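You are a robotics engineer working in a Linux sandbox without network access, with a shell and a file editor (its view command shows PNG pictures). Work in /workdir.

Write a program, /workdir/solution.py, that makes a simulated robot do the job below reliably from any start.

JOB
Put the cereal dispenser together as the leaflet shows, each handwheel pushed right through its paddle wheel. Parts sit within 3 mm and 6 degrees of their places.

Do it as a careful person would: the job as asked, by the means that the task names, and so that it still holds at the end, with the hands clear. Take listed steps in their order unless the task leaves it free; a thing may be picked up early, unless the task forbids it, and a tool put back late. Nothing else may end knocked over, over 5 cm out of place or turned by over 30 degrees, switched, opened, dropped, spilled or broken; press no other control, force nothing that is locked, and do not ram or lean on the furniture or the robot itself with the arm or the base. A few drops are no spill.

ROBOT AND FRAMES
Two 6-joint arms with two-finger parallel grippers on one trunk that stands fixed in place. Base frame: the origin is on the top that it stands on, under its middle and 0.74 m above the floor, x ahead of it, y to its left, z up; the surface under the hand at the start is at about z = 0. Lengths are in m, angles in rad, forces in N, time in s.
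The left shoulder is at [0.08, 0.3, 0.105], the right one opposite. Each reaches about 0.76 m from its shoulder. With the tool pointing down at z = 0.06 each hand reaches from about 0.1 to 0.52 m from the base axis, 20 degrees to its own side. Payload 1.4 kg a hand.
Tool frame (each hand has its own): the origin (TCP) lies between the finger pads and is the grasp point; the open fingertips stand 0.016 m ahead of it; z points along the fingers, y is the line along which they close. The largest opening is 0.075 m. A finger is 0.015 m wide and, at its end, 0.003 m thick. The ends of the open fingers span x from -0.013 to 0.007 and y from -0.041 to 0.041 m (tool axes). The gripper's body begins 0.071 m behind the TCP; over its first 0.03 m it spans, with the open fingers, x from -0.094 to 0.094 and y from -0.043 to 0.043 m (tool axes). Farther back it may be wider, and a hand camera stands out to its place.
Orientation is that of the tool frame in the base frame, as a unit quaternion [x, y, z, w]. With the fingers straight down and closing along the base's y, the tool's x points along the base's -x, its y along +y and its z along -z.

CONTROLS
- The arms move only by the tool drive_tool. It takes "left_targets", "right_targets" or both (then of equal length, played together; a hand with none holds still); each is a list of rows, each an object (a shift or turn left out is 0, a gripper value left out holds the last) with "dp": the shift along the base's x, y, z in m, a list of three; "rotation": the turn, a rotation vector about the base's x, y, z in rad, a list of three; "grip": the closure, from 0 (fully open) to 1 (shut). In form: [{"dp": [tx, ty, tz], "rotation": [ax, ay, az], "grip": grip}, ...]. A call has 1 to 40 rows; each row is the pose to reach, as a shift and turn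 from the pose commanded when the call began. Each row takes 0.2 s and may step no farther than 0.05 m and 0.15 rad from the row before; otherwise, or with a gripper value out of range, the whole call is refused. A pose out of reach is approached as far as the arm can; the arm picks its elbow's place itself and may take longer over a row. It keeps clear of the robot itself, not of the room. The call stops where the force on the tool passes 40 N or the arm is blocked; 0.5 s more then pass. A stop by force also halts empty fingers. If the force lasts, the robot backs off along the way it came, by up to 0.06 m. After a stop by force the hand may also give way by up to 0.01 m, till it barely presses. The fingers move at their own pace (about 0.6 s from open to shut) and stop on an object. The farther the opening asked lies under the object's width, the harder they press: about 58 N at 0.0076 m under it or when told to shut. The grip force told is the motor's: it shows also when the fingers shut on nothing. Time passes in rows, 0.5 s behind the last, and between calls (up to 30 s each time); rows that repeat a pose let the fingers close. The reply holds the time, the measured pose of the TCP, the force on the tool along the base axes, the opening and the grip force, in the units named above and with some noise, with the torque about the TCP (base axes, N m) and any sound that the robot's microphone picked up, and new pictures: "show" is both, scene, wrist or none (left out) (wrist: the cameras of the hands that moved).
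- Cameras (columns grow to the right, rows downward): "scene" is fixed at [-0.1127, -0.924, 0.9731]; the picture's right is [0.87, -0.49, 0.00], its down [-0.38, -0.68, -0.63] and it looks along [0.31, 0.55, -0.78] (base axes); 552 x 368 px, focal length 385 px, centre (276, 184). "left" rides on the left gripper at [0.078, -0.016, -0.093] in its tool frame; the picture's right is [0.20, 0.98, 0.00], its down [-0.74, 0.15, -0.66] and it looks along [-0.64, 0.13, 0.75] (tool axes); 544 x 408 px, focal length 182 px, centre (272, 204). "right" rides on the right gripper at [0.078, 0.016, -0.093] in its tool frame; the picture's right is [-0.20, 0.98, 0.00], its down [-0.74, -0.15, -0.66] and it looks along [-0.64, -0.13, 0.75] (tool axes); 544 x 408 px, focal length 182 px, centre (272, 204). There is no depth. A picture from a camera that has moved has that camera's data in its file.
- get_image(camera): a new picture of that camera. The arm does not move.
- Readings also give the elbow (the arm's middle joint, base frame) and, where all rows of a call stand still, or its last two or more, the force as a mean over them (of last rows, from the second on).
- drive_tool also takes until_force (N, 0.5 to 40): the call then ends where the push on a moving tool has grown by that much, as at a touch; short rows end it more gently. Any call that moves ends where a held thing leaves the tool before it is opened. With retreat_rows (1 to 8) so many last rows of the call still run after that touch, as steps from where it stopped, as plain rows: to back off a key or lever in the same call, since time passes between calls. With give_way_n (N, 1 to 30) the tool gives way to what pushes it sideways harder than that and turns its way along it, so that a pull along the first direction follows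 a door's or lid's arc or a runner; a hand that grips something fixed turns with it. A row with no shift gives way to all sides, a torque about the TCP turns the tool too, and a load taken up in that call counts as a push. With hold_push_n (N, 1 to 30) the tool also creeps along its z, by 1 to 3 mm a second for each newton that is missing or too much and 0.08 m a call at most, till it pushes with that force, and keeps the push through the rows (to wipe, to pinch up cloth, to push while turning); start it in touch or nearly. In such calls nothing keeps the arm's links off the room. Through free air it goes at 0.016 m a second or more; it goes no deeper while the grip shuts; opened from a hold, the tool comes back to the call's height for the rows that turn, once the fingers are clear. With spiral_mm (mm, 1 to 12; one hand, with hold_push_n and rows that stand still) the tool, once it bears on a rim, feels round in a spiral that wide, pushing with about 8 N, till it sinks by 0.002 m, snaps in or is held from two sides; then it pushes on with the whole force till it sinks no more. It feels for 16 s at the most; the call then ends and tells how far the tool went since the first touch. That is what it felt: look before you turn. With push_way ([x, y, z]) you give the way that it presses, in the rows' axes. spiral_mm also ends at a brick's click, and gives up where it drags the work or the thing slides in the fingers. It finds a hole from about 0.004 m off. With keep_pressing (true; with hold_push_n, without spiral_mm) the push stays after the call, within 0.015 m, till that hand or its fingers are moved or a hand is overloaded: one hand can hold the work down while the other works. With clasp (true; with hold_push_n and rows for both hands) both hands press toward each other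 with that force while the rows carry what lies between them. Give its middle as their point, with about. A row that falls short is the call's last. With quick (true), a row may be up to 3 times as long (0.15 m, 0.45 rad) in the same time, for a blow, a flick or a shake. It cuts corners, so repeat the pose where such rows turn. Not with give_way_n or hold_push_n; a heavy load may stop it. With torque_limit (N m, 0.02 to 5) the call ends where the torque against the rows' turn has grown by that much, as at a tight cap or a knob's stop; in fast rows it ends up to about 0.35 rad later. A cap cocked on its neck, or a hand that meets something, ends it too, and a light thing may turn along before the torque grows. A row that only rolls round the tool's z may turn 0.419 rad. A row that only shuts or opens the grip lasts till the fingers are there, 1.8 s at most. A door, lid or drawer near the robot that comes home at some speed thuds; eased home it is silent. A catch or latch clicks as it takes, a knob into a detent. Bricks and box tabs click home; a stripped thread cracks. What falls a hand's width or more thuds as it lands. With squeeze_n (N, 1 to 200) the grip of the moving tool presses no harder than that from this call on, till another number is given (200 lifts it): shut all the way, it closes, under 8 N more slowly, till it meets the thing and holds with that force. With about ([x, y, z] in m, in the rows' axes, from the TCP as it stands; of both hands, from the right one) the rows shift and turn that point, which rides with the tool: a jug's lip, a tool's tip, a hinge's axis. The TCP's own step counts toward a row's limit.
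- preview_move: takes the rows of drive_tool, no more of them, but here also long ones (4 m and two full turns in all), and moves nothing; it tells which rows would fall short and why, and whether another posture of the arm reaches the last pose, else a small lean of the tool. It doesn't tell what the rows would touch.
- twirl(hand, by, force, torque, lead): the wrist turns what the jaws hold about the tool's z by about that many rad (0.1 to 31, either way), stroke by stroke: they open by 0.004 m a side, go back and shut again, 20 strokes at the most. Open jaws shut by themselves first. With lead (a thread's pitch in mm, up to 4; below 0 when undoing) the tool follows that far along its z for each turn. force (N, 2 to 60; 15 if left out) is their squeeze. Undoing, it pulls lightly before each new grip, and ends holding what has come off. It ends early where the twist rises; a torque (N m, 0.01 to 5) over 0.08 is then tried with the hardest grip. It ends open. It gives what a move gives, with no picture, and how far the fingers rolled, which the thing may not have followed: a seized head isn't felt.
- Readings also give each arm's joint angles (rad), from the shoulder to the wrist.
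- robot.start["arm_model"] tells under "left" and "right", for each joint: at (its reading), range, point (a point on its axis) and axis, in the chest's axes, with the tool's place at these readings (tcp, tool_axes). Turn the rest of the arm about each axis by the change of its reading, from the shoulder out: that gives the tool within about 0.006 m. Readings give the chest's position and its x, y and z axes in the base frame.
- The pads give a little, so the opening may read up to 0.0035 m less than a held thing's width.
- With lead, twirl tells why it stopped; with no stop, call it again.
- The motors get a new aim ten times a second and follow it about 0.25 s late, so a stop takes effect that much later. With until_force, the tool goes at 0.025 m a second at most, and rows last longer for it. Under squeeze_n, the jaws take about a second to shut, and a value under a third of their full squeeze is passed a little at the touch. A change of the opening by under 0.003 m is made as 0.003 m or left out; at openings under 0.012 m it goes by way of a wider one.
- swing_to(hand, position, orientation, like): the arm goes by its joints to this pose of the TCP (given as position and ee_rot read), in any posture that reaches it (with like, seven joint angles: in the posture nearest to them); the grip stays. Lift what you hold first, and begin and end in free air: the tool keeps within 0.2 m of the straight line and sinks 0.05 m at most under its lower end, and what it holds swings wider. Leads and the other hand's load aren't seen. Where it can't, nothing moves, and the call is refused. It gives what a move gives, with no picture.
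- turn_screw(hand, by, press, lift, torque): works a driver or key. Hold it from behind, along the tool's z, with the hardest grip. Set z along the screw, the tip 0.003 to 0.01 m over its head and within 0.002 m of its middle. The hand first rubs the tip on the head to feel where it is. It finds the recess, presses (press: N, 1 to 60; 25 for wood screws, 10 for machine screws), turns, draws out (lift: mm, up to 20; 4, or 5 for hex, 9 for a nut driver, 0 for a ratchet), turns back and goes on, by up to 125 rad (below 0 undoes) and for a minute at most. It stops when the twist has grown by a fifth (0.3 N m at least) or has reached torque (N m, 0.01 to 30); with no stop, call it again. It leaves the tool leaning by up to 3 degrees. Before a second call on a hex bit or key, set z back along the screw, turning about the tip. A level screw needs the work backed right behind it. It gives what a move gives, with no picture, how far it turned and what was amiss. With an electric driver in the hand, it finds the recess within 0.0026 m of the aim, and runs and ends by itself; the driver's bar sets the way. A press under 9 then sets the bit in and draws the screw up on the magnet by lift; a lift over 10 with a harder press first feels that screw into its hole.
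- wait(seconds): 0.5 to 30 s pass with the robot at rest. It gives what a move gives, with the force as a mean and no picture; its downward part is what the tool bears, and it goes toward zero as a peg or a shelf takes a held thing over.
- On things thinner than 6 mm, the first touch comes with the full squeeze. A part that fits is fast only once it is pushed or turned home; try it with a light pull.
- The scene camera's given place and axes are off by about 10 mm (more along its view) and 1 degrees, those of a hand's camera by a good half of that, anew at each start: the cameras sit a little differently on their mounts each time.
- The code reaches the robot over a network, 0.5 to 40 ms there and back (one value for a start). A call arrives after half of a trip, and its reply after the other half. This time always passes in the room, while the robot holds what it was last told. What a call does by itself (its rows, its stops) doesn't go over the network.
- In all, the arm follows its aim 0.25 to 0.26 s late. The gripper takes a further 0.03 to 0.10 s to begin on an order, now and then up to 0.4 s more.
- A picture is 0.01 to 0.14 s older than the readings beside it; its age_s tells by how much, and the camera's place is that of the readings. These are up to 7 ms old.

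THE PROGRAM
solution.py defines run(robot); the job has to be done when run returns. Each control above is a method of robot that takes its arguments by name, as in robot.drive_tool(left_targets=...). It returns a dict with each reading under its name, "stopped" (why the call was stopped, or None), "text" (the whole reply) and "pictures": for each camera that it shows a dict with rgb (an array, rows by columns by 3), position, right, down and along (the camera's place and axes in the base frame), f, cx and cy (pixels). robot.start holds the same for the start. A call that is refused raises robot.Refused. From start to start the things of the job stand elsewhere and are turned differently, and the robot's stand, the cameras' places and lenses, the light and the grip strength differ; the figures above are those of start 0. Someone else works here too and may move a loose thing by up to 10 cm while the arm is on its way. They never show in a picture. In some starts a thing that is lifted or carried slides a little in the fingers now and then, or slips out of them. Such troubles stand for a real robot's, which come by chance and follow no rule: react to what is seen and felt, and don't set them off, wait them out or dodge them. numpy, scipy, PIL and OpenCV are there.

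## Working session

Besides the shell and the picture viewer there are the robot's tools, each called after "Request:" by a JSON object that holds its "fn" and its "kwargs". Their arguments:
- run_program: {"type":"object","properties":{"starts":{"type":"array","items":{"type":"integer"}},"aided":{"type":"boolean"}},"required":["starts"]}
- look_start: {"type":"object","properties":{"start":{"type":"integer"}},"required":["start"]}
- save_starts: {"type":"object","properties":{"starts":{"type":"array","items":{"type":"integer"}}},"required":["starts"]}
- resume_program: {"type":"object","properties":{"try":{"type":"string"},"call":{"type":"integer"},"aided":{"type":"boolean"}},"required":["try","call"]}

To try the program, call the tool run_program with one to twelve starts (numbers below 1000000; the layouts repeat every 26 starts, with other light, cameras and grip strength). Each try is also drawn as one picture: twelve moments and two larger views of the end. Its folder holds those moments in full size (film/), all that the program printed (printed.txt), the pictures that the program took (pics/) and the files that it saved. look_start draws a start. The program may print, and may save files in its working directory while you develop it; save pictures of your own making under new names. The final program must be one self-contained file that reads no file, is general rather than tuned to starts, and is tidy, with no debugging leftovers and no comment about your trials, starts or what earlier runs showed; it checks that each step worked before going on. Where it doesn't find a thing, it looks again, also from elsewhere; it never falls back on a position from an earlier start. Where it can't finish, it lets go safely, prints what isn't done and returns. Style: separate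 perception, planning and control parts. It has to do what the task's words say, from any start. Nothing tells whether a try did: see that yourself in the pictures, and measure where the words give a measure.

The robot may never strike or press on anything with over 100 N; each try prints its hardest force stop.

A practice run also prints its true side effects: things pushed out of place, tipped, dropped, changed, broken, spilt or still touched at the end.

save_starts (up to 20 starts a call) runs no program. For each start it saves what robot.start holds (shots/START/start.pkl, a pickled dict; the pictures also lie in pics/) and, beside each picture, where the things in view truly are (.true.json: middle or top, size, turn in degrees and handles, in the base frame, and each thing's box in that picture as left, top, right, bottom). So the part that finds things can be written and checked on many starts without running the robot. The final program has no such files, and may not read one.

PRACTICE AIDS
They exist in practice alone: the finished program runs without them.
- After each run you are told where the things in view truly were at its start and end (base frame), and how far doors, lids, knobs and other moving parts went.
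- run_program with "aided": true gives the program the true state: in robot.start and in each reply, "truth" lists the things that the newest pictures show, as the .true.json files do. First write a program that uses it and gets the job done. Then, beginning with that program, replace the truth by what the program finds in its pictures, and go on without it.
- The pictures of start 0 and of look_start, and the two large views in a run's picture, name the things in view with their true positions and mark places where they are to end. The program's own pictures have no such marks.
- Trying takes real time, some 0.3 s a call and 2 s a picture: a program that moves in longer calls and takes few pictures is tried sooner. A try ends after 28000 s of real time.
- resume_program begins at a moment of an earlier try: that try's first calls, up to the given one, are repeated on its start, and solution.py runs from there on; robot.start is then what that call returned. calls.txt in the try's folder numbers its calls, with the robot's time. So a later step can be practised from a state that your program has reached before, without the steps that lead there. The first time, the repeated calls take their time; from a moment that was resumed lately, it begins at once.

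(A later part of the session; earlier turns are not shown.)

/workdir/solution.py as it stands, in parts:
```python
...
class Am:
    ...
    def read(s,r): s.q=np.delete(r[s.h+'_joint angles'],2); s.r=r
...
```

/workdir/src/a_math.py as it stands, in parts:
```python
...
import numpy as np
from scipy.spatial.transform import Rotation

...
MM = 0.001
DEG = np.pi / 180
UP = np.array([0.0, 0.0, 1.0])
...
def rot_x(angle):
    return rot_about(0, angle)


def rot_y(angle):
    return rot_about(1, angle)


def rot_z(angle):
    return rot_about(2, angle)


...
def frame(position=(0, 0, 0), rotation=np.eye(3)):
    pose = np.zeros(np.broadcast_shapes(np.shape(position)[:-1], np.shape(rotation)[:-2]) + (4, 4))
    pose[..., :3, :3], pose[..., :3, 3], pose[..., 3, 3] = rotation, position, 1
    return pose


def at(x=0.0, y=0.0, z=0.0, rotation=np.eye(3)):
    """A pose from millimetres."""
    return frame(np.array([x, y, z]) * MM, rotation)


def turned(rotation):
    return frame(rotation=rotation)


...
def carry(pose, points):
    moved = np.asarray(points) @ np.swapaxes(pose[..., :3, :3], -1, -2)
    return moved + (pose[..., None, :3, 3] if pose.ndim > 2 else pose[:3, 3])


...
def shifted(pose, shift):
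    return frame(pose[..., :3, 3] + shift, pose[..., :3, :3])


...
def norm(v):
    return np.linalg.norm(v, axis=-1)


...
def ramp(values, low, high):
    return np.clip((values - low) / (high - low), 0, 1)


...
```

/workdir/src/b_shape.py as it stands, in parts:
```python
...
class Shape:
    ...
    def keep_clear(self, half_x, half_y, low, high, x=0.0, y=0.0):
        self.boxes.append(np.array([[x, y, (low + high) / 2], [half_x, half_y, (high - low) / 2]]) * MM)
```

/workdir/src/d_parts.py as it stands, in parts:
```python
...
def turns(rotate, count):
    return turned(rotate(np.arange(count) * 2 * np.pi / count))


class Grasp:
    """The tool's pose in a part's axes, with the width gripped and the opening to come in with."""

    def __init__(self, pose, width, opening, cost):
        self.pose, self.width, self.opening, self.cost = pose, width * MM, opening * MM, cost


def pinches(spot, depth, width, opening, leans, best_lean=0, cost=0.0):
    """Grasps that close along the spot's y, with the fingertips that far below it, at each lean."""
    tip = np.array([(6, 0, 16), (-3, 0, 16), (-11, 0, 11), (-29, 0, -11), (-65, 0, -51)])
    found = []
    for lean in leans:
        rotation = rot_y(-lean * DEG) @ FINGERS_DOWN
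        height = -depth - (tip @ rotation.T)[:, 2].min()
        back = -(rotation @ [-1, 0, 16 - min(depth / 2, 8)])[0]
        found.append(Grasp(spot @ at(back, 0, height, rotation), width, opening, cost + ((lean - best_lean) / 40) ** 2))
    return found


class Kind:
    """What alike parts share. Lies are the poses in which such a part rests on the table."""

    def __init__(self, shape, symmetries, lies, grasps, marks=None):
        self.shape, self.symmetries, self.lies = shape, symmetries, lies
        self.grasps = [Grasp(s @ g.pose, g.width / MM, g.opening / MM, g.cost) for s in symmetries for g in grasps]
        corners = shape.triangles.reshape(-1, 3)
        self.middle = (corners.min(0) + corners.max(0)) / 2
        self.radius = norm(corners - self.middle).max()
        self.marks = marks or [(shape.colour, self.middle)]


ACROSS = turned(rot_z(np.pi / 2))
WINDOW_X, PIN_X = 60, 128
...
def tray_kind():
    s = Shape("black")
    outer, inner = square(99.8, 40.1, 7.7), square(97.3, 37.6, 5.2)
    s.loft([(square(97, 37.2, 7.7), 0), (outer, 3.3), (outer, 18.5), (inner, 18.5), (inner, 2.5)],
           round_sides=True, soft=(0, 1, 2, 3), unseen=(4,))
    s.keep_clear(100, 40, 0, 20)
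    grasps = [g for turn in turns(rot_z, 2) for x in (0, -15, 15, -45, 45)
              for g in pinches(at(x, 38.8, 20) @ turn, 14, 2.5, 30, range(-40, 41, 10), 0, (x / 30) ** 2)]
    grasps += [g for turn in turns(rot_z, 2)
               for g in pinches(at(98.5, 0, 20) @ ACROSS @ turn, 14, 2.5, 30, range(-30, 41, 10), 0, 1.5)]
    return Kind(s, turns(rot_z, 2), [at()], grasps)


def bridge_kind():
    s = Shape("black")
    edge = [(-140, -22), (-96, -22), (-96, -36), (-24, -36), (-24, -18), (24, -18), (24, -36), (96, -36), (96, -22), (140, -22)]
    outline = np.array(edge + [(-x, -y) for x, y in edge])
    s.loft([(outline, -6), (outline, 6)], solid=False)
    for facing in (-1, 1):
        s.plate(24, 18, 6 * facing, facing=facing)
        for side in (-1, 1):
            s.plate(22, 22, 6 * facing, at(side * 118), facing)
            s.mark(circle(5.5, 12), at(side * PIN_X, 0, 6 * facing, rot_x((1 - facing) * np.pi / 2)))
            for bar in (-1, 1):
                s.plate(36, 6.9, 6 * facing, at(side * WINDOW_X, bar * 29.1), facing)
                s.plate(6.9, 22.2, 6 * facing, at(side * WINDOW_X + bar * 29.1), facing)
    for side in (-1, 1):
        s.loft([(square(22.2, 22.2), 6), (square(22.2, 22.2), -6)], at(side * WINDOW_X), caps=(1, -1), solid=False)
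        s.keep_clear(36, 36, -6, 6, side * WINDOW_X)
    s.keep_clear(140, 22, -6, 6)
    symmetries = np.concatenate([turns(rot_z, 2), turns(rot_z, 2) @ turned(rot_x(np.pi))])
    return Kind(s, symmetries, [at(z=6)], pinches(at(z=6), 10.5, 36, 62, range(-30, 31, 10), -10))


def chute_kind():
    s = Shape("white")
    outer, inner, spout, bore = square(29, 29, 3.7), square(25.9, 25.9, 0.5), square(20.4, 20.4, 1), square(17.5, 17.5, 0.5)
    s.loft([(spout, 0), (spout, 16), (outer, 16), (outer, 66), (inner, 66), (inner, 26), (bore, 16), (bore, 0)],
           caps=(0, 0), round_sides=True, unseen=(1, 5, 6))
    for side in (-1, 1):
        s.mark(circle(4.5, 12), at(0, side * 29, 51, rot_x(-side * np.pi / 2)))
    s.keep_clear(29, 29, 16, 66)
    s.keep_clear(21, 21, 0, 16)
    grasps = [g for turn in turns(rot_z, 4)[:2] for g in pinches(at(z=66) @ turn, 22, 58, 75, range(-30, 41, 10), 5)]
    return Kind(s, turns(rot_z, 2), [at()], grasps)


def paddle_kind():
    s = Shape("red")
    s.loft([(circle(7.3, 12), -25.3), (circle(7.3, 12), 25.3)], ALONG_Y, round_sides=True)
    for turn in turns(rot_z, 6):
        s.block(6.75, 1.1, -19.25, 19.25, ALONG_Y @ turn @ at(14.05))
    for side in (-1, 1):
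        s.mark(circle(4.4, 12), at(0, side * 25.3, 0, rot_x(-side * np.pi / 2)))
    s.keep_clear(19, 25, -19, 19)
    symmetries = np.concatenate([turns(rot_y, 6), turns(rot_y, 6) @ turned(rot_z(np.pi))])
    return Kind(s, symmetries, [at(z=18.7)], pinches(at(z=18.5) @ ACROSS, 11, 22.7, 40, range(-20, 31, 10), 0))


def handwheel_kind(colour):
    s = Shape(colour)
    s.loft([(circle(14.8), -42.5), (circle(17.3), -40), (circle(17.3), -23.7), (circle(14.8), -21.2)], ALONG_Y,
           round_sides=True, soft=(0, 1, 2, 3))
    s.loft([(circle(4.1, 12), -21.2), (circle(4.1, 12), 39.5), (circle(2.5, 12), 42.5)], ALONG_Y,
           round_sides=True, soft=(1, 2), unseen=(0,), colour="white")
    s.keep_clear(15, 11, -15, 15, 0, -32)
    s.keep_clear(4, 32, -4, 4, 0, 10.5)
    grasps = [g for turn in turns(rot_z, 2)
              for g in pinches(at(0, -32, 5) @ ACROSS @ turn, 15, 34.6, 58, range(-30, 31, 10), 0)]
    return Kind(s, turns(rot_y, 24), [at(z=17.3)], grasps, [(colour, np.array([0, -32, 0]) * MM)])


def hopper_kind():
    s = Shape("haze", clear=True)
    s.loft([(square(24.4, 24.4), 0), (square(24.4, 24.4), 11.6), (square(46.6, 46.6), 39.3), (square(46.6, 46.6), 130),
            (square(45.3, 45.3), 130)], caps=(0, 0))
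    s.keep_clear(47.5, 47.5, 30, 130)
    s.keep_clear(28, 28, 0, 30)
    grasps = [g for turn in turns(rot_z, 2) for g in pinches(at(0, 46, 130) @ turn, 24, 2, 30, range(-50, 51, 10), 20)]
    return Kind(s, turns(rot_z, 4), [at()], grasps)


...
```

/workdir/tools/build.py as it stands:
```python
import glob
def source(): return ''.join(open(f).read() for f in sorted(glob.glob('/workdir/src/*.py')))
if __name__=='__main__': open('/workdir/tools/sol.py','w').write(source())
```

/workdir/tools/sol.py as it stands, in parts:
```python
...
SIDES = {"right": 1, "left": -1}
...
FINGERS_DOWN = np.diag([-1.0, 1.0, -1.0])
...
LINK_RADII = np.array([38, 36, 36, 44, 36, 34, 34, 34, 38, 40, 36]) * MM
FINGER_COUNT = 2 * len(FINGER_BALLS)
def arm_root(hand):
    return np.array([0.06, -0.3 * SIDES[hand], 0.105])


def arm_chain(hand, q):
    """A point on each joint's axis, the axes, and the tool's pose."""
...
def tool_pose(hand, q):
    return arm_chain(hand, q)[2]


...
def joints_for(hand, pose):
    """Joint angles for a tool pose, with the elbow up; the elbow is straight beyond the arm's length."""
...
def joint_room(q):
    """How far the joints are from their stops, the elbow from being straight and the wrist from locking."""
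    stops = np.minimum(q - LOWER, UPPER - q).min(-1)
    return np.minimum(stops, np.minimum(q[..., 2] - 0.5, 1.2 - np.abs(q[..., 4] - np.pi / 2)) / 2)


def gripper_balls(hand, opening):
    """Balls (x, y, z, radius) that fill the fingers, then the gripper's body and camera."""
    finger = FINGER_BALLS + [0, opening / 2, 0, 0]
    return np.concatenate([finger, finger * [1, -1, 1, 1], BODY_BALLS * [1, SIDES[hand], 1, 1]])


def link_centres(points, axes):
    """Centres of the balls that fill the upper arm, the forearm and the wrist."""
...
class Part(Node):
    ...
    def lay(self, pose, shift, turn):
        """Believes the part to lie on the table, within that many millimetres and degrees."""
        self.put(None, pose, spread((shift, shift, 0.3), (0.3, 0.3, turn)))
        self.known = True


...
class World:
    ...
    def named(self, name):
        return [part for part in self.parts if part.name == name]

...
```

View /workdir/view/a.png

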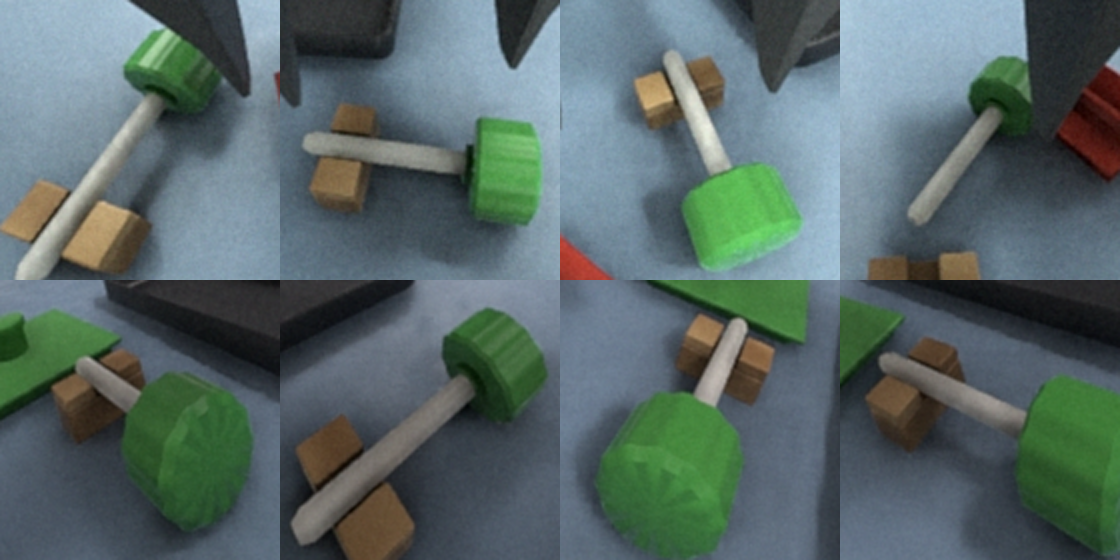

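```bash
cd /workdir; export OMP_NUM_THREADS=1 OPENBLAS_NUM_THREADS=1
python3 - <<'E'
import re
p='src/d_parts.py'; s=open(p).read()
s=s.replace('''    def __init__(self, pose, width, opening, cost):
        self.pose, self.width, self.opening, self.cost = pose, width * MM, opening * MM, cost
''','''    def __init__(self, pose, width, opening, cost=0.0):
        self.pose, self.width, self.opening, self.cost = pose, width, opening, cost
''')
s=s.replace("found.append(Grasp(spot @ at(back, 0, height, rotation), width, opening, cost + ((lean - best_lean) / 40) ** 2))",
"found.append(Grasp(spot @ at(back, 0, height, rotation), width * MM, opening * MM, cost + ((lean - best_lean) / 40) ** 2))")
s=s.replace('''    """What alike parts share. Lies are the poses in which such a part rests on the table."""

    def __init__(self, shape, symmetries, lies, grasps, marks=None):
        self.shape, self.symmetries, self.lies = shape, symmetries, lies
        self.grasps = [Grasp(s @ g.pose, g.width / MM, g.opening / MM, g.cost) for s in symmetries for g in grasps]
''','''    """What alike parts share.

    Lies are the poses in which such a part rests on the table, and marks are spots of a known colour.
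    The fingers may come at it slanted sideways by one of the slants; it then tips up as they close.
    """

    def __init__(self, shape, symmetries, lies, grasps, marks=None, slants=(0,)):
        self.shape, self.symmetries, self.lies, self.grasps = shape, symmetries, lies, grasps
        self.slants, self.skin = np.array(slants) * DEG, shape.skin()
''')
s=s.replace('''    s.keep_clear(100, 40, 0, 20)
''','''    s.keep_clear(100, 40, 0, 2.5)
    s.keep_walls_clear(100, 40, 2.5, 20)
''')
s=s.replace('''    return Kind(s, turns(rot_z, 2), [at()], grasps)


def bridge''','''    return Kind(s, turns(rot_z, 2), [at()], grasps, slants=(0, -8, 8, -16, 16))


def bridge''')
s=s.replace('''        s.keep_clear(36, 36, -6, 6, side * WINDOW_X)
    s.keep_clear(140, 22, -6, 6)
''','''        s.keep_clear(36, 36, -6, 6, side * WINDOW_X)
        s.keep_clear(22, 22, -6, 6, side * 118)
    s.keep_clear(24, 18, -6, 6)
''')
s=s.replace("pinches(at(z=6), 10.5, 36, 62, range(-30, 31, 10), -10))","pinches(at(z=6), 10.5, 36, 58, range(-30, 31, 10), -10),\n                slants=(0, -6, 6, -12, 12))")
s=s.replace('''    s.keep_clear(29, 29, 16, 66)
''','''    s.keep_walls_clear(29, 29, 16, 66)
''')
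s=s.replace('''    s.keep_clear(47.5, 47.5, 30, 130)
    s.keep_clear(28, 28, 0, 30)
''','''    s.keep_walls_clear(47.5, 47.5, 30, 130)
    s.keep_clear(28, 28, 0, 30)
''')
s=s.replace("s.keep_clear(19, 25, -19, 19)","s.keep_clear(12, 25, -19, 19)\n    s.keep_clear(21, 19, -3, 3)")
s=s.replace("pinches(at(0, -32, 5) @ ACROSS @ turn, 15, 34.6, 58, range(-30, 31, 10), 0)]","pinches(at(0, -34, 5) @ ACROSS @ turn, 11, 34.6, 56, range(-30, 51, 10), 0)]")
open(p,'w').write(s)
p='src/b_shape.py'; s=open(p).read()
s+='''
    def keep_walls_clear(self, half_x, half_y, low, high):
        for side in (-1, 1):
            self.keep_clear(half_x, 1.5, low, high, y=side * (half_y - 1.5))
            self.keep_clear(1.5, half_y, low, high, x=side * (half_x - 1.5))

    def skin(self, spacing=26 * MM):
        """Points spread over the boxes."""
        points = []
        for centre, half in self.boxes:
            lines = [np.linspace(-h, h, int(2 * h / spacing) + 2) if h > 3 * MM else [0.0] for h in half]
            points += list(centre + np.stack(np.meshgrid(*lines), -1).reshape(-1, 3))
        return np.array(points)[np.unique(np.round(np.array(points) / (9 * MM)), axis=0, return_index=True)[1]]
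'''
open(p,'w').write(s)
E
cat > src/j_room.py <<'E'


# ======================================================================================
# Planning: keeping clear of the room
# ======================================================================================

FIXTURES = [(at(0, 0, 55), (48, 48, 55)), (at(-45, 0, 250), (45, 30, 150)),
            (at(60, 300, 10), (36, 100, 10)), (at(60, -300, 10), (36, 100, 10)),
            (at(470, 100, 0, rot_y(25 * DEG)) @ at(50, 0, 150), (50, 350, 150))]
FAR_ENOUGH, FINGER_TRUST = 0.06, 6 * MM
LEVERS = np.array([0.5, 0.5, 0.4, 0.3, 0.25, 0.15])


class Room:
    """Boxes around the fixtures, the parts of a layout and the arm that rests."""

    def __init__(self, layout, extras):
        boxes = [(pose, np.array(half) * MM, None) for pose, half in FIXTURES + extras]
        boxes += [(pose @ frame(centre), half, part) for part, pose in layout.items() for centre, half in part.kind.shape.boxes]
        poses, self.halves, self.owners = (np.array(column) for column in zip(*boxes))
        self.centres, self.axes = poses[:, :3, 3], poses[:, :3, :3]
        self.reach = (np.abs(self.axes) @ self.halves[..., None])[..., 0] + FAR_ENOUGH

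    def gaps(self, points, trusted=()):
        """Each point's distance from the nearest box, and the same with credit for the trusted parts."""
        flat = points.reshape(-1, 3)
        near = np.all((self.centres + self.reach > flat.min(0)) & (self.centres - self.reach < flat.max(0)), 1)
        axes = self.axes[near].transpose(2, 0, 1)
        local = axes.astype(np.float32) @ flat.T.astype(np.float32) - np.sum(axes * self.centres[near], 2, np.float32)[..., None]
        outside = np.maximum(np.abs(local) - self.halves[near].T[..., None].astype(np.float32), 0)
        distances = np.sqrt(np.sum(outside * outside, 0))
        distances[[owner in trusted for owner in self.owners[near]]] += FINGER_TRUST
        return distances.min(0, initial=1.0).reshape(points.shape[:-1])


class Body:
    """An arm in a room, with its opening and the points of what it carries, in the tool's axes."""

    def __init__(self, hand, room, opening, load=np.zeros((0, 3))):
        self.hand, self.room = hand, room
        self.balls = np.concatenate([gripper_balls(hand, opening), np.c_[load, np.full(len(load), 2 * MM)]])

    def clearance(self, q, trusted=None):
        """The least gap to the room and to the arm itself. Fingers may come near the trusted parts and the table."""
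        points, axes, tool = arm_chain(self.hand, q)
        hand, radii, links = carry(tool, self.balls[:, :3]), self.balls[:, 3], link_centres(points, axes)
        fingers, rest = hand[:, :FINGER_COUNT], hand[:, FINGER_COUNT:]
        credit = 0.0 if trusted is None else FINGER_TRUST
        own = np.concatenate([points[:, :1], points[:, :1] - 0.055 * UP, links[:, :5]], 1)
        gaps = [np.minimum(self.room.gaps(fingers, trusted or ()), fingers[..., 2] + credit) - radii[:FINGER_COUNT],
                np.minimum(self.room.gaps(rest), rest[..., 2]) - radii[FINGER_COUNT:],
                self.room.gaps(links) - LINK_RADII,
                (norm(hand[:, :, None] - own[:, None]) - np.r_[0.048, 0.045, LINK_RADII[:5]]).min(2) - radii]
        return np.minimum(np.concatenate(gaps, 1).min(1), FAR_ENOUGH)


def posture(hand, azimuth, radius, height, pitch):
    """Joint angles that put the tool that far from the shoulder's axis and over the table, leaning outward."""
    pose = frame(arm_root(hand) * [1, 1, 0], rot_z(azimuth)) @ frame(np.stack([radius, 0 * radius, height], -1), rot_y(-pitch) @ FINGERS_DOWN)
    return joints_for(hand, pose)


def between(start, end, spacing):
    shares = np.linspace(0, 1, int(np.abs(end - start) @ LEVERS / spacing) + 2)
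    return start + shares[:, None] * (end - start)


class Route:
    """Finds a way between two postures: up from the one, round at a travelling posture, and down to the other."""

    def __init__(self, body, start, goal):
        self.body, self.ends = body, np.array([start, goal])
        tools = tool_pose(body.hand, self.ends)
        self.end_gaps = body.clearance(self.ends)
        rises = [shifted(tool, height * way) for tool in tools for way in (UP, -tool[:3, 2]) for height in (0.02, 0.05, 0.1)]
        radius, height, pitch = np.meshgrid(np.arange(0.13, 0.42, 0.07), np.arange(0.07, 0.45, 0.06), np.arange(0, 61, 20) * DEG)
        levels = posture(body.hand, 0.0, radius.ravel(), height.ravel(), pitch.ravel())
        nodes, groups = [self.ends, joints_for(body.hand, np.array(rises))], [np.zeros(2 + len(rises))]
        for heading in self.ends[:, 0]:
            for roll in self.ends[:, 5]:
                nodes.append(np.c_[np.full(len(levels), heading), levels[:, 1:5], np.full(len(levels), roll)])
                groups.append(1 + np.arange(len(levels)))
        nodes, groups = np.concatenate(nodes), np.concatenate(groups)
        usable = (joint_room(nodes) > 0.05) | (np.arange(len(nodes)) < 2)
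        self.nodes, groups = nodes[usable], groups[usable]
        places = tool_pose(body.hand, self.nodes)[:, :3, 3]
        self.lengths = norm((self.nodes[:, None] - self.nodes) * LEVERS) * 0.5 + norm(places[:, None] - places) + 0.03
        self.lengths *= (groups[:, None] == groups) | (groups[:, None] * groups == 0)

    def slack(self, q, margin):
        """The clearance beyond the margin, which shrinks toward the two ends."""
        travel = np.abs(q[:, None] - self.ends) @ LEVERS
        return self.body.clearance(q) - np.minimum((self.end_gaps - 2 * MM + 0.1 * travel).min(1), margin)

    def passable(self, a, b, margin):
        q = between(a, b, 0.015)
        return all(len(part) == 0 or self.slack(part, margin).min() >= 0 for part in (q[2::4], q))

    def search(self, margin, patience=250):
        lengths, checked = self.lengths.copy(), set()
        blocked = 2 + np.flatnonzero(self.slack(self.nodes[2:], margin) < 0)
        lengths[blocked] = lengths[:, blocked] = 0
        for _ in range(patience):
            before = dijkstra(csr_matrix(lengths), indices=1, return_predecessors=True)[1]
            if before[0] < 0:
                return None
            path = [0]
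            while path[-1] != 1:
                path.append(before[path[-1]])
            for a, b in sorted(zip(path, path[1:]), key=min):
                if (a, b) not in checked and not self.passable(self.nodes[a], self.nodes[b], margin):
                    lengths[a, b] = lengths[b, a] = 0
                    break
                checked.add((a, b))
            else:
                return self.nodes[path]
        return None

    def find(self):
        for margin in (0.028, 0.018, 0.01):
            path = self.search(margin)
            if path is not None:
                return path
        return None
E
sed -i 's/^from scipy.spatial.transform import Rotation/from scipy.sparse import csr_matrix\nfrom scipy.sparse.csgraph import dijkstra\nfrom scipy.spatial.transform import Rotation/' src/a_math.py
cat > src/k_plan.py <<'E'


# ======================================================================================
# Planning: how to hold a part, and where to set it down on the way
# ======================================================================================

LEAST_GAP, LEAST_ROOM = 5 * MM, 0.09


class Place:
    """A pose for a part, with the way along which it comes out and the parts that it sits on or in."""

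    def __init__(self, pose, way=0.025 * UP, supports=()):
        self.pose, self.way, self.supports = pose, way, tuple(supports)


class Hold:
    """A way for a hand to hold a part at a place. The empty hand comes and goes by the shift back."""

    def __init__(self, hand, grasp, place, tool, back, cost):
        self.hand, self.grasp, self.place, self.tool, self.back, self.cost = hand, grasp, place, tool, back, cost


def depth_of(part, place, tools):
    """How far the fingers have to rise to be over the part."""
    return carry(place.pose, part.kind.skin)[:, 2].max() - carry(tools, [[0, 0, 0.016]])[:, 0, 2]


def holds(hand, part, place, room, grasps, slants=np.zeros(1)):
    """The best hold for each of the grasps that the hand can use there. The room has the part at that place."""
    kind, trusted = part.kind, (part,) + place.supports
    tips = at(z=14) @ turned(rot_x(slants)) @ at(z=-14)
    tools = place.pose @ kind.symmetries[:, None] @ np.array([g.pose for g in grasps])[:, None, None] @ tips
    which, _, slant = (index.ravel() for index in np.indices(tools.shape[:3]))
    tools = tools.reshape(-1, 4, 4)
    rooms = np.minimum(*(joint_room(joints_for(hand, pose)) for pose in (tools, shifted(tools, place.way))))
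    found = {}
    for opening in {g.opening for g in grasps}:
        rows = np.flatnonzero((rooms > LEAST_ROOM) & (tools[:, 2, 2] < -0.2) & [grasps[k].opening == opening for k in which])
        if not len(rows):
            continue
        tool, body = tools[rows], Body(hand, room, opening)
        rise = np.maximum(depth_of(part, place, tool), 0)[:, None] + 0.012
        for back in (rise * UP, rise * tool[:, :3, 2] / np.minimum(tool[:, 2:3, 2], -0.5)):
            q = joints_for(hand, np.stack([shifted(tool, shift) for shift in (0, back / 2, back, place.way / 2, place.way)]))
            gap = body.clearance(q.reshape(-1, 6), trusted).reshape(5, -1).min(0)
            spare = joint_room(q).min(0)
            costs = (np.array([grasps[k].cost for k in which[rows]]) + np.abs(slants[slant[rows]]) / (8 * DEG)
                     + 3 * ramp(gap, 0.014, LEAST_GAP) ** 2 + 2 * ramp(spare, 0.25, LEAST_ROOM) ** 2
                     + 0.6 * (q[0, :, 4] - np.pi / 2) ** 2 + 0.05 * q[0, :, 5] ** 2)
            for k in np.flatnonzero((gap > LEAST_GAP) & (spare > LEAST_ROOM)):
                grasp = grasps[which[rows[k]]]
                if grasp not in found or costs[k] < found[grasp].cost:
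                    found[grasp] = Hold(hand, grasp, place, tool[k], back[k], costs[k])
    return found
E
cat > /tmp/m.py <<'E'
exec(open('/workdir/tools/dbg.py').read())
S=pickle.load(open('/workdir/shots/0/start.pkl','rb')); W=World(S)
N=lambda n,k=0:W.named(n)[k]
def seats(sp):
    st,br=N('stand'),N('bridge')
    out=[(N('tray'),at(z=15),22*UP,[st]),(br,at(z=115.5),28*UP,[st])]
    cols=(('orange',-60),('green',60))
    out+=[(N('chute',k),at(x,0,105.5),24*UP,[br]) for k,(c,x) in enumerate(cols)]
    out+=[(N('paddle wheel',k),at(x,0,156.5),42*UP,[N('chute',k)]) for k,(c,x) in enumerate(cols)]
    out+=[(N(c+' handwheel'),at(x,-9,156.5),np.array([0,-70,0]),[N('chute',k)]) for k,(c,x) in enumerate(cols)]
    out+=[(N('hopper',k),at(x,0,164),20*UP,[N('chute',k)]) for k,(c,x) in enumerate(cols)]
    out+=[(N(c+' lid'),at(x,0,287),15*UP,[N('hopper',k)]) for k,(c,x) in enumerate(cols)]
    return [(p,Place(sp@l,sp[:3,:3]@w*MM,s)) for p,l,w,s in out]
def score(x,y,yaw,verbose=False):
    sp=frame((x,y,0),rot_z(yaw*DEG)); lay={N('stand'):sp}; res=[]
    for p,pl in seats(sp):
        lay[p]=pl.pose; room=Room(lay,[]); best=None
        for h in SIDES:
            H=holds(h,p,pl,room,p.kind.grasps)
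            for g,o in H.items():
                if best is None or o.cost<best.cost: best=o
        res.append(' --- ' if best is None else '%4.1f%s'%(best.cost,best.hand[0]))
        if verbose and best: print(p.name,best.hand,'%.1f'%best.cost,joints_for(best.hand,best.tool)/DEG,best.tool[:3,2],best.tool[:3,0])
    return ''.join(res)
if __name__=='__main__':
  for y in (-0.3,-0.2,-0.1):
    for x in (0.19,0.22,0.25,0.28,0.31,0.34,0.37,0.40):
        t=time.time(); print(x,y,score(x,y,-90),'%.2f'%(time.time()-t))
  score(0.31,-0.3,-90,True)
E
python3 tools/build.py; python3 /tmp/m.py
```

```text
0.19 -0.3  1.0r ---  1.6r 1.6r ---  ---  0.8l ---  ---  ---  ---  ---  0.07
0.22 -0.3  1.0r ---  0.5r 0.5r 3.0r 3.0r 0.4l ---  1.5r ---  ---  ---  0.07
0.25 -0.3  1.0r ---  0.4r 0.4r 2.1r 2.1r 0.3l 2.2r 0.6r ---  1.7r 1.7r 0.08
0.28 -0.3  1.0r ---  0.3r 0.3r 1.9r 1.9r 0.4l 0.9r 0.6r 0.9r 1.2r 1.2r 0.08
0.31 -0.3  1.0r 2.0r 0.2r 0.2r 1.9r 1.9r 0.6l 0.8r 0.6r 0.7r 1.1r 1.1r 0.08
0.34 -0.3  1.0r 1.9r 0.2r 0.2r 1.9r 1.9r 0.7l 0.8r 0.6r 0.7r 1.2r 1.2r 0.08
0.37 -0.3  1.0r ---  0.2r 0.2r 1.9r 1.9r 0.8r 0.8r 0.5r 0.6r 1.2r 1.2r 0.08
0.4 -0.3  1.0r ---  0.2r 0.2r 1.9r 1.9r 0.8r 0.8r 0.4r 0.6r 1.2r 1.2r 0.08
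0.19 -0.2  0.9r 1.6r 0.4l 1.2r ---  ---  0.4r 1.9l 0.6l ---  1.6r ---  0.09
0.22 -0.2  0.9r 1.3r 0.5l 0.5r 3.8r 2.8r 0.2l 0.9l 0.6l 1.3r 1.2r ---  0.09
0.25 -0.2  0.9r 1.1r 0.5r 0.4r 2.5r 2.0r 0.3l 0.8l 0.7l 0.6r 1.2r 1.9r 0.09
0.28 -0.2  0.9r 1.0r 0.5r 0.3r 2.0r 1.9r 0.3l 0.8l 1.0r 0.6r 1.2r 1.3r 0.09
0.31 -0.2  0.9r 1.0r 0.3r 0.2r 2.0r 1.9r 0.6l 0.8l 0.7r 0.6r 1.2r 1.2r 0.09
0.34 -0.2  0.9r 1.1r 0.3r 0.2r 2.0r 1.9r 0.8r 0.8l 0.7r 0.6r 1.1r 1.2r 0.09
0.37 -0.2  0.9r 1.4r 0.3r 0.2r 2.0r 1.9r 0.8r 0.8l 0.7r 0.5r 1.2r 1.2r 0.09
0.4 -0.2  0.9r 2.0r 0.4r 0.2r 1.9r 1.9r 0.8r 0.8r 0.6r 0.4r 1.2r 1.2r 0.08
0.19 -0.1  0.9l 0.3r 0.2r 0.7l ---  ---  0.8r 0.5l 0.6l ---  1.2r 2.0r 0.10
0.22 -0.1  0.9l 0.4r 0.3r 0.7r ---  3.7r 0.3l 0.2l 0.6l ---  1.1r 1.4r 0.10
0.25 -0.1  0.9l 0.4r 0.5l 0.5r 3.9r 2.4r 0.3l 0.3l 0.7l 2.4r 1.1l 1.2r 0.10
0.28 -0.1  0.9l 0.5r 0.5l 0.4r 3.1r 2.0r 0.6l 0.3l 0.7l 0.8r 1.2l 1.2r 0.10
0.31 -0.1  0.9l 0.7r 0.5l 0.3r 2.7r 2.0r 0.8r 0.6l 0.7l 0.7r 1.1r 1.1r 0.10
0.34 -0.1  0.9r 0.7r 0.5l 0.2r 2.5r 1.9r 0.8l 0.8l 0.8l 0.7r 1.1r 1.2r 0.09
0.37 -0.1  0.9r 0.8r 0.5r 0.2r 2.5r 1.9r 0.8l 0.8r 0.8r 0.6r 1.2r 1.2r 0.09
0.4 -0.1  0.9r 1.2r 0.5r 0.3r 2.9r 1.9r 0.8l 0.8r 0.8r 0.6r 1.2r 1.2r 0.09
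tray right 1.0 [  3.23 -10.46 133.07  56.82  80.02 -86.72] [ 0.    0.17 -0.98] [-0.   -0.98 -0.17]
bridge right 2.0 [ -9.76  -4.03 108.05  75.98  90.    80.24] [ 0.  0. -1.] [-0.  1.  0.]
chute right 0.2 [ 14.57 -11.89 105.55  66.94  94.94  13.73] [ 0.34 -0.   -0.94] [-0.94 -0.   -0.34]
chute right 0.2 [-14.57 -11.89 105.55  66.94  85.06 -13.73] [ 0.34 -0.   -0.94] [-0.94 -0.   -0.34]
paddle wheel right 1.9 [ 16.79 -20.67 110.77  60.96  98.3   14.64] [ 0.5   0.   -0.87] [-0.87 -0.   -0.5 ]
paddle wheel right 1.9 [-16.79 -20.67 110.77  60.96  81.7  -14.64] [ 0.5   0.   -0.87] [-0.87 -0.   -0.5 ]
orange handwheel left 0.6 [  77.12   39.14   55.6    51.97  103.22 -101.43] [ 0.34 -0.47 -0.81] [0.94 0.17 0.3 ]
green handwheel right 0.8 [ -5.22 -33.6  122.36  59.45 100.24 -12.18] [ 0.5  -0.22 -0.84] [-0.87 -0.13 -0.48]
hopper right 0.6 [  5.55 -31.78 100.81  61.1   94.25   3.57] [ 0.77 -0.   -0.64] [-0.64  0.   -0.77]
hopper right 0.7 [-36.32 -23.9   95.99  64.07  63.02 -25.29] [ 0.77 -0.   -0.64] [-0.64  0.   -0.77]
orange lid right 1.1 [ 12.44 -26.68  90.45  66.26  88.04  -1.64] [ 0.74  0.2  -0.64] [-0.62 -0.17 -0.77]
green lid right 1.1 [-12.44 -26.68  90.45  66.26  91.96   1.64] [ 0.74 -0.2  -0.64] [-0.62  0.17 -0.77]
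```

```bash
cd /workdir; export OMP_NUM_THREADS=1 OPENBLAS_NUM_THREADS=1
python3 - <<'E'
p='src/k_plan.py'; s=open(p).read()
s=s.replace("def holds(hand, part, place, room, grasps, slants=np.zeros(1)):","def holds(hand, part, place, room, grasps, taking):")
s=s.replace("    kind, trusted = part.kind, (part,) + place.supports\n","    kind, trusted = part.kind, (part,) + place.supports\n    slants = kind.slants if taking and not place.supports else np.zeros(1)\n    openings = np.array([g.opening if taking else g.release() for g in grasps])\n")
s=s.replace("for opening in {g.opening for g in grasps}:","for opening in set(openings):")
s=s.replace("[grasps[k].opening == opening for k in which]","(openings[which] == opening)")
s=s.replace("LEAST_GAP, LEAST_ROOM = 5 * MM, 0.09","LEAST_GAP, LEAST_ROOM = 5 * MM, 0.06")
s=s.replace("ramp(gap, 0.014, LEAST_GAP)","ramp(gap, 0.012, LEAST_GAP)")
open(p,'w').write(s)
p='src/d_parts.py'; s=open(p).read()
s=s.replace('''pose, width, opening, cost


def pinches''','''pose, width, opening, cost

    def release(self):
        return min(self.opening, self.width + 13 * MM)


def pinches''')
open(p,'w').write(s)
E
sed -i 's/p.kind.grasps)/p.kind.grasps,False)/' /tmp/m.py
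cat > /tmp/m2.py <<'E'
exec(open('/tmp/m.py').read().split("if __name__")[0])
for y in (-0.3,-0.25,-0.2):
    for x in (0.22,0.25,0.28):
      for yaw in (-102,-90,-78):
        print(x,y,yaw,score(x,y,yaw))
score(0.27,-0.2,-90,True)
E
python3 tools/build.py; python3 /tmp/m2.py
```

```text
0.22 -0.3 -102  0.6r ---  0.6r 0.5r 2.0r 1.5r 0.9l 2.4l ---  3.4r 1.8r --- 
0.22 -0.3 -90  0.6r ---  0.5r 0.5r 1.6r 1.6r 0.9l ---  1.3r 3.0r 2.3r 2.3r
0.22 -0.3 -78  0.6r ---  0.5r 0.6r 1.5r 2.0r 1.0l ---  1.6r ---  ---  1.8r
0.25 -0.3 -102  0.6r 2.0r 0.5r 0.4r 1.1r 0.9r 1.1l 1.1l 1.2r 1.5r 1.2r 1.7r
0.25 -0.3 -90  0.6r ---  0.4r 0.4r 0.9r 0.9r 0.9l 1.1l 0.7r 2.3r 1.2r 1.2r
0.25 -0.3 -78  0.6r 2.0r 0.4r 0.5r 0.9r 1.1r 0.9l 1.4r 0.8r 2.9r 1.7r 1.2r
0.28 -0.3 -102  0.6r 1.6r 0.3r 0.2r 0.8r 0.8r 0.9r 1.1l 0.7r 0.7r 0.9r 1.0r
0.28 -0.3 -90  0.6r 1.7r 0.2r 0.2r 0.8r 0.8r 0.9l 1.0r 0.6r 0.9r 0.8r 0.8r
0.28 -0.3 -78  0.6r 1.6r 0.2r 0.3r 0.8r 0.8r 0.9l 0.9r 0.7r 1.7r 1.0r 0.9r
0.22 -0.25 -102  0.5r 1.7r 1.0r 0.6r 2.8r 1.8r 1.0l 1.4l ---  ---  1.4r --- 
0.22 -0.25 -90  0.6r 2.3r 0.6r 0.4r 1.9r 1.3r 0.9l 1.1l ---  3.9r 1.5r 2.7r
0.22 -0.25 -78  0.6r ---  0.5r 0.4r 1.4r 1.3r 0.9l 1.6l 1.4r 2.7r 1.9r 2.0r
0.25 -0.25 -102  0.5r 1.2r 0.5r 0.4r 1.6r 1.0r 1.1l 1.1l ---  0.9r 1.1r 2.0r
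0.25 -0.25 -90  0.6r 1.8r 0.5r 0.4r 1.1r 0.8r 0.9l 1.1l 1.2r 1.1r 1.0r 1.4r
0.25 -0.25 -78  0.6r 2.0r 0.4r 0.4r 0.9r 0.8r 0.9l 1.7l 0.7r 1.6r 1.1r 1.1r
0.28 -0.25 -102  0.5r 1.0r 0.5r 0.3r 1.0r 0.8r 1.0r 1.1l 1.4r 0.6r 1.0r 1.1r
0.28 -0.25 -90  0.6r 1.4r 0.3r 0.2r 0.8r 0.8r 0.9l 1.1l 0.7r 0.7r 0.9r 0.9r
0.28 -0.25 -78  0.6r 1.6r 0.2r 0.2r 0.8r 0.8r 0.9l 1.2r 0.6r 0.8r 0.8r 0.8r
0.22 -0.2 -102  0.5r 0.7r 0.5r 1.2r ---  ---  0.9r 1.0l 0.9l ---  1.0r --- 
0.22 -0.2 -90  0.5r 1.1r 0.5l 0.5r 2.2r 1.4r 0.9l 1.1l 0.7l 1.2r 1.2r 2.3r
0.22 -0.2 -78  0.5r 1.7r 0.4l 0.4r 1.4r 1.0r 1.0l 1.1l 0.6l 1.3r 1.1r 1.8r
0.25 -0.2 -102  0.5r 0.6r 0.5r 0.5r 2.2r 1.5r 0.6r 1.1l 1.6l 1.6r 1.0r 1.9r
0.25 -0.2 -90  0.5r 1.0r 0.5r 0.4r 1.3r 0.9r 0.6l 1.1l 0.8l 0.6r 1.0r 1.3r
0.25 -0.2 -78  0.6r 1.4r 0.4r 0.3r 0.9r 0.8r 0.9l 1.1l 0.7l 0.7r 1.0r 1.1r
0.28 -0.2 -102  0.5r 0.6r 0.5r 0.5r 1.4r 0.9r 0.8r 1.1l 2.3r 0.8r 1.0r 1.1r
0.28 -0.2 -90  0.5r 0.9r 0.4r 0.2r 0.9r 0.8r 0.6l 1.1l 1.0r 0.6r 1.0r 0.9r
0.28 -0.2 -78  0.6r 1.2r 0.2r 0.2r 0.8r 0.8r 0.9l 1.1l 0.7r 0.7r 0.8r 0.8r
tray right 0.5 [ 33.18 -13.62 135.59  52.52  81.64 -56.42] [ 0.    0.17 -0.98] [-0.   -0.98 -0.17]
bridge right 0.9 [ 27.99  -8.81 110.98  73.09  81.18 -61.64] [ 0.    0.17 -0.98] [-0.   -0.98 -0.17]
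chute right 0.5 [ 39.98  -8.58 102.52  70.48 102.69  38.23] [ 0.34 -0.   -0.94] [-0.94 -0.   -0.34]
chute right 0.3 [ 11.84 -21.25 112.08  69.57  94.02  11.14] [ 0.34 -0.   -0.94] [-0.94 -0.   -0.34]
paddle wheel right 1.0 [ 45.2  -15.03 106.11  66.78 110.78  41.09] [ 0.5   0.   -0.87] [-0.87 -0.   -0.5 ]
paddle wheel right 0.8 [ 14.13 -30.06 115.84  64.97  97.01  12.3 ] [ 0.5   0.   -0.87] [-0.87 -0.   -0.5 ]
orange handwheel left 0.5 [ 80.63  25.3   71.81  64.85 107.33 -99.48] [ 0.34 -0.24 -0.91] [0.94 0.09 0.33]
green handwheel left 1.1 [ 81.23  24.45  97.24  -2.94 102.36 -94.47] [ 0.34 -0.81 -0.47] [0.94 0.3  0.17]
hopper left 1.0 [ 63.86  16.55  59.35  57.17  70.28 -17.51] [-0.   -0.77 -0.64] [ 0.    0.64 -0.77]
hopper right 0.6 [ -3.3  -38.79 102.52  66.32  87.48  -2.12] [ 0.77 -0.   -0.64] [-0.64  0.   -0.77]
orange lid right 1.0 [ 42.14 -25.08  89.62  66.1   99.27   7.87] [ 0.66  0.38 -0.64] [-0.56 -0.32 -0.77]
green lid right 1.0 [  6.67 -33.62  92.36  71.57  83.63  -5.37] [ 0.74  0.2  -0.64] [-0.62 -0.17 -0.77]
```

```bash
cd /workdir; export OMP_NUM_THREADS=1 OPENBLAS_NUM_THREADS=1; head -12 runs/008_start0/calls.txt | cut -c1-200; python3 - <<'E'
import pickle
L=pickle.load(open('/workdir/runs/008_start0/log.pkl','rb'))
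for tag,r in L[1:4]:
    print(tag,{k:(v if k not in('pictures','truth','text') else '..') for k,v in r.items()}); print(r['text'][:700])
E
```

```text
1 2.4 s drive_tool
2 3.1 s swing_to
3 5.4 s drive_tool
4 6.2 s swing_to
5 8.9 s drive_tool
6 8.9 s get_image
7 11.2 s drive_tool
8 11.3 s get_image
9 13.6 s drive_tool
10 13.6 s get_image
11 16.8 s drive_tool
12 16.8 s get_image
right {'stopped': None, 'text': '..', 't': 2.4, 'left_position': [0.3996, 0.2932, 0.1163], 'left_ee_rot': [-0.003, 1.0, -0.008, 0.003], 'left_contact_force': [0.4, -0.5, 0.3], 'left_torque': [0.02, 0.0, 0.0], 'left_finger_gap': 0.0749, 'left_grip_force': 0.1, 'left_joint angles': [0.01, 0.431, 0.0, 1.333, 1.372, 1.555, 0.016], 'left_elbow': [0.1899, 0.2992, 0.3449], 'right_position': [0.2266, -0.2944, 0.2192], 'right_ee_rot': [-0.001, 0.978, 0.009, 0.207], 'right_contact_force': [1.1, -0.8, 3.0], 'right_torque': [0.11, -0.15, -0.02], 'right_finger_gap': 0.0749, 'right_grip_force': 0.0, 'right_joint angles': [0.016, -0.518, 0.0, 1.824, 1.421, 1.559, 0.016], 'right_elbow': [-0.051, -0.302, 0.3339], "right joints allow a turn about the tool's z of": [2.269, -2.443], 'chest position': [-0.0001, -0.0, 0.105], 'chest axes': [[1.0, 0.0, 0.0], [0.0, 1.0, 0.0], [0.0, 0.0, 1.0]], 'truth': '..', 'pictures': '..', 'cmd': array([ 1.00000000e-02, -5.19425254e-01,  1.83453339e+00,  1.44251208e+00,
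        1.57079633e+00, -1.20238218e-16])}
t: 2.4
left_position: [0.3996, 0.2932, 0.1163]
left_ee_rot: [-0.003, 1.0, -0.008, 0.003]
left_contact_force: [0.4, -0.5, 0.3]
left_torque: [0.02, 0.0, 0.0]
left_finger_gap: 0.0749
left_grip_force: 0.1
left_joint angles: [0.01, 0.431, 0.0, 1.333, 1.372, 1.555, 0.016]
left_elbow: [0.1899, 0.2992, 0.3449]
right_position: [0.2266, -0.2944, 0.2192]
right_ee_rot: [-0.001, 0.978, 0.009, 0.207]
right_contact_force: [1.1, -0.8, 3.0]
right_torque: [0.11, -0.15, -0.02]
right_finger_gap: 0.0749
right_grip_force: 0.0
right_joint angles: [0.016, -0.518, 0.0, 1.824, 1.421, 1.559, 0.016]
right_elbow: [-0.051, -0.302, 0.3339]
right joints allow a turn about the tool's z of: [2.269, -2.443]
chest position: [-
left {'stopped': None, 'text': '..', 't': 5.4, 'left_position': [0.2283, 0.2963, 0.221], 'left_ee_rot': [0.002, 0.978, -0.009, 0.206], 'left_contact_force': [1.8, -2.1, 2.0], 'left_torque': [-0.08, -0.09, 0.03], 'left_finger_gap': 0.0749, 'left_grip_force': 0.1, 'left_joint angles': [0.005, -0.51, 0.0, 1.812, 1.424, 1.553, 0.005], 'left_elbow': [-0.0491, 0.301, 0.336], 'right_position': [0.2254, -0.2951, 0.218], 'right_ee_rot': [-0.002, 0.979, 0.009, 0.204], 'right_contact_force': [1.1, 0.9, 0.3], 'right_torque': [0.08, -0.12, -0.01], 'right_finger_gap': 0.0749, 'right_grip_force': 0.0, 'right_joint angles': [0.014, -0.518, 0.0, 1.827, 1.424, 1.559, 0.012], 'right_elbow': [-0.051, -0.3019, 0.334], "left joints allow a turn about the tool's z of": [2.269, -2.269], 'chest position': [-0.0001, -0.0, 0.105], 'chest axes': [[1.0, 0.0, 0.0], [0.0, 1.0, 0.0], [0.0, 0.0, 1.0]], 'truth': '..', 'pictures': '..', 'cmd': array([ 9.00000000e-03, -5.19425254e-01,  1.83453339e+00,  1.44251208e+00,
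        1.57079633e+00, -1.94137682e-16])}
t: 5.4
left_position: [0.2283, 0.2963, 0.221]
left_ee_rot: [0.002, 0.978, -0.009, 0.206]
left_contact_force: [1.8, -2.1, 2.0]
left_torque: [-0.08, -0.09, 0.03]
left_finger_gap: 0.0749
left_grip_force: 0.1
left_joint angles: [0.005, -0.51, 0.0, 1.812, 1.424, 1.553, 0.005]
left_elbow: [-0.0491, 0.301, 0.336]
right_position: [0.2254, -0.2951, 0.218]
right_ee_rot: [-0.002, 0.979, 0.009, 0.204]
right_contact_force: [1.1, 0.9, 0.3]
right_torque: [0.08, -0.12, -0.01]
right_finger_gap: 0.0749
right_grip_force: 0.0
right_joint angles: [0.014, -0.518, 0.0, 1.827, 1.424, 1.559, 0.012]
right_elbow: [-0.051, -0.3019, 0.334]
left joints allow a turn about the tool's z of: [2.269, -2.269]
chest position: [
left {'stopped': None, 'text': '..', 't': 8.9, 'left_position': [0.1533, 0.1649, 0.2178], 'left_ee_rot': [0.454, 0.868, -0.096, 0.177], 'left_contact_force': [1.6, 1.2, -0.7], 'left_mean force': [1.31, 1.23, -0.01], 'left_torque': [-0.1, -0.03, -0.08], 'left_finger_gap': 0.0749, 'left_grip_force': 0.0, 'left_joint angles': [0.958, -0.52, 0.0, 1.827, 1.429, 1.562, -0.003], 'left_elbow': [-0.004, 0.391, 0.3338], 'right_position': [0.2253, -0.2951, 0.2179], 'right_ee_rot': [-0.002, 0.979, 0.009, 0.203], 'right_contact_force': [1.3, 0.9, 0.7], 'right_mean force': [0.45, 0.23, 0.8], 'right_torque': [0.09, -0.11, -0.04], 'right_finger_gap': 0.0749, 'right_grip_force': 0.1, 'right_joint angles': [0.014, -0.518, 0.0, 1.827, 1.424, 1.559, 0.012], 'right_elbow': [-0.051, -0.3019, 0.334], "left joints allow a turn about the tool's z of": [2.269, -2.269], 'chest position': [-0.0001, -0.0, 0.105], 'chest axes': [[1.0, 0.0, 0.0], [0.0, 1.0, 0.0], [0.0, 0.0, 1.0]], 'truth': '..', 'pictures': '..', 'cmd': array([ 9.59931089e-01, -5.19425254e-01,  1.83453339e+00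,  1.44251208e+00,
        1.57079633e+00, -1.55882060e-17])}
t: 8.9
left_position: [0.1533, 0.1649, 0.2178]
left_ee_rot: [0.454, 0.868, -0.096, 0.177]
left_contact_force: [1.6, 1.2, -0.7]
left_mean force: [1.31, 1.23, -0.01]
left_torque: [-0.1, -0.03, -0.08]
left_finger_gap: 0.0749
left_grip_force: 0.0
left_joint angles: [0.958, -0.52, 0.0, 1.827, 1.429, 1.562, -0.003]
left_elbow: [-0.004, 0.391, 0.3338]
right_position: [0.2253, -0.2951, 0.2179]
right_ee_rot: [-0.002, 0.979, 0.009, 0.203]
right_contact_force: [1.3, 0.9, 0.7]
right_mean force: [0.45, 0.23, 0.8]
right_torque: [0.09, -0.11, -0.04]
right_finger_gap: 0.0749
right_grip_force: 0.1
right_joint angles: [0.014, -0.518, 0.0, 1.827, 1.424, 1.559, 0.012]
right_elbow: [-0.051, -0.3019, 0.334]
left 
```

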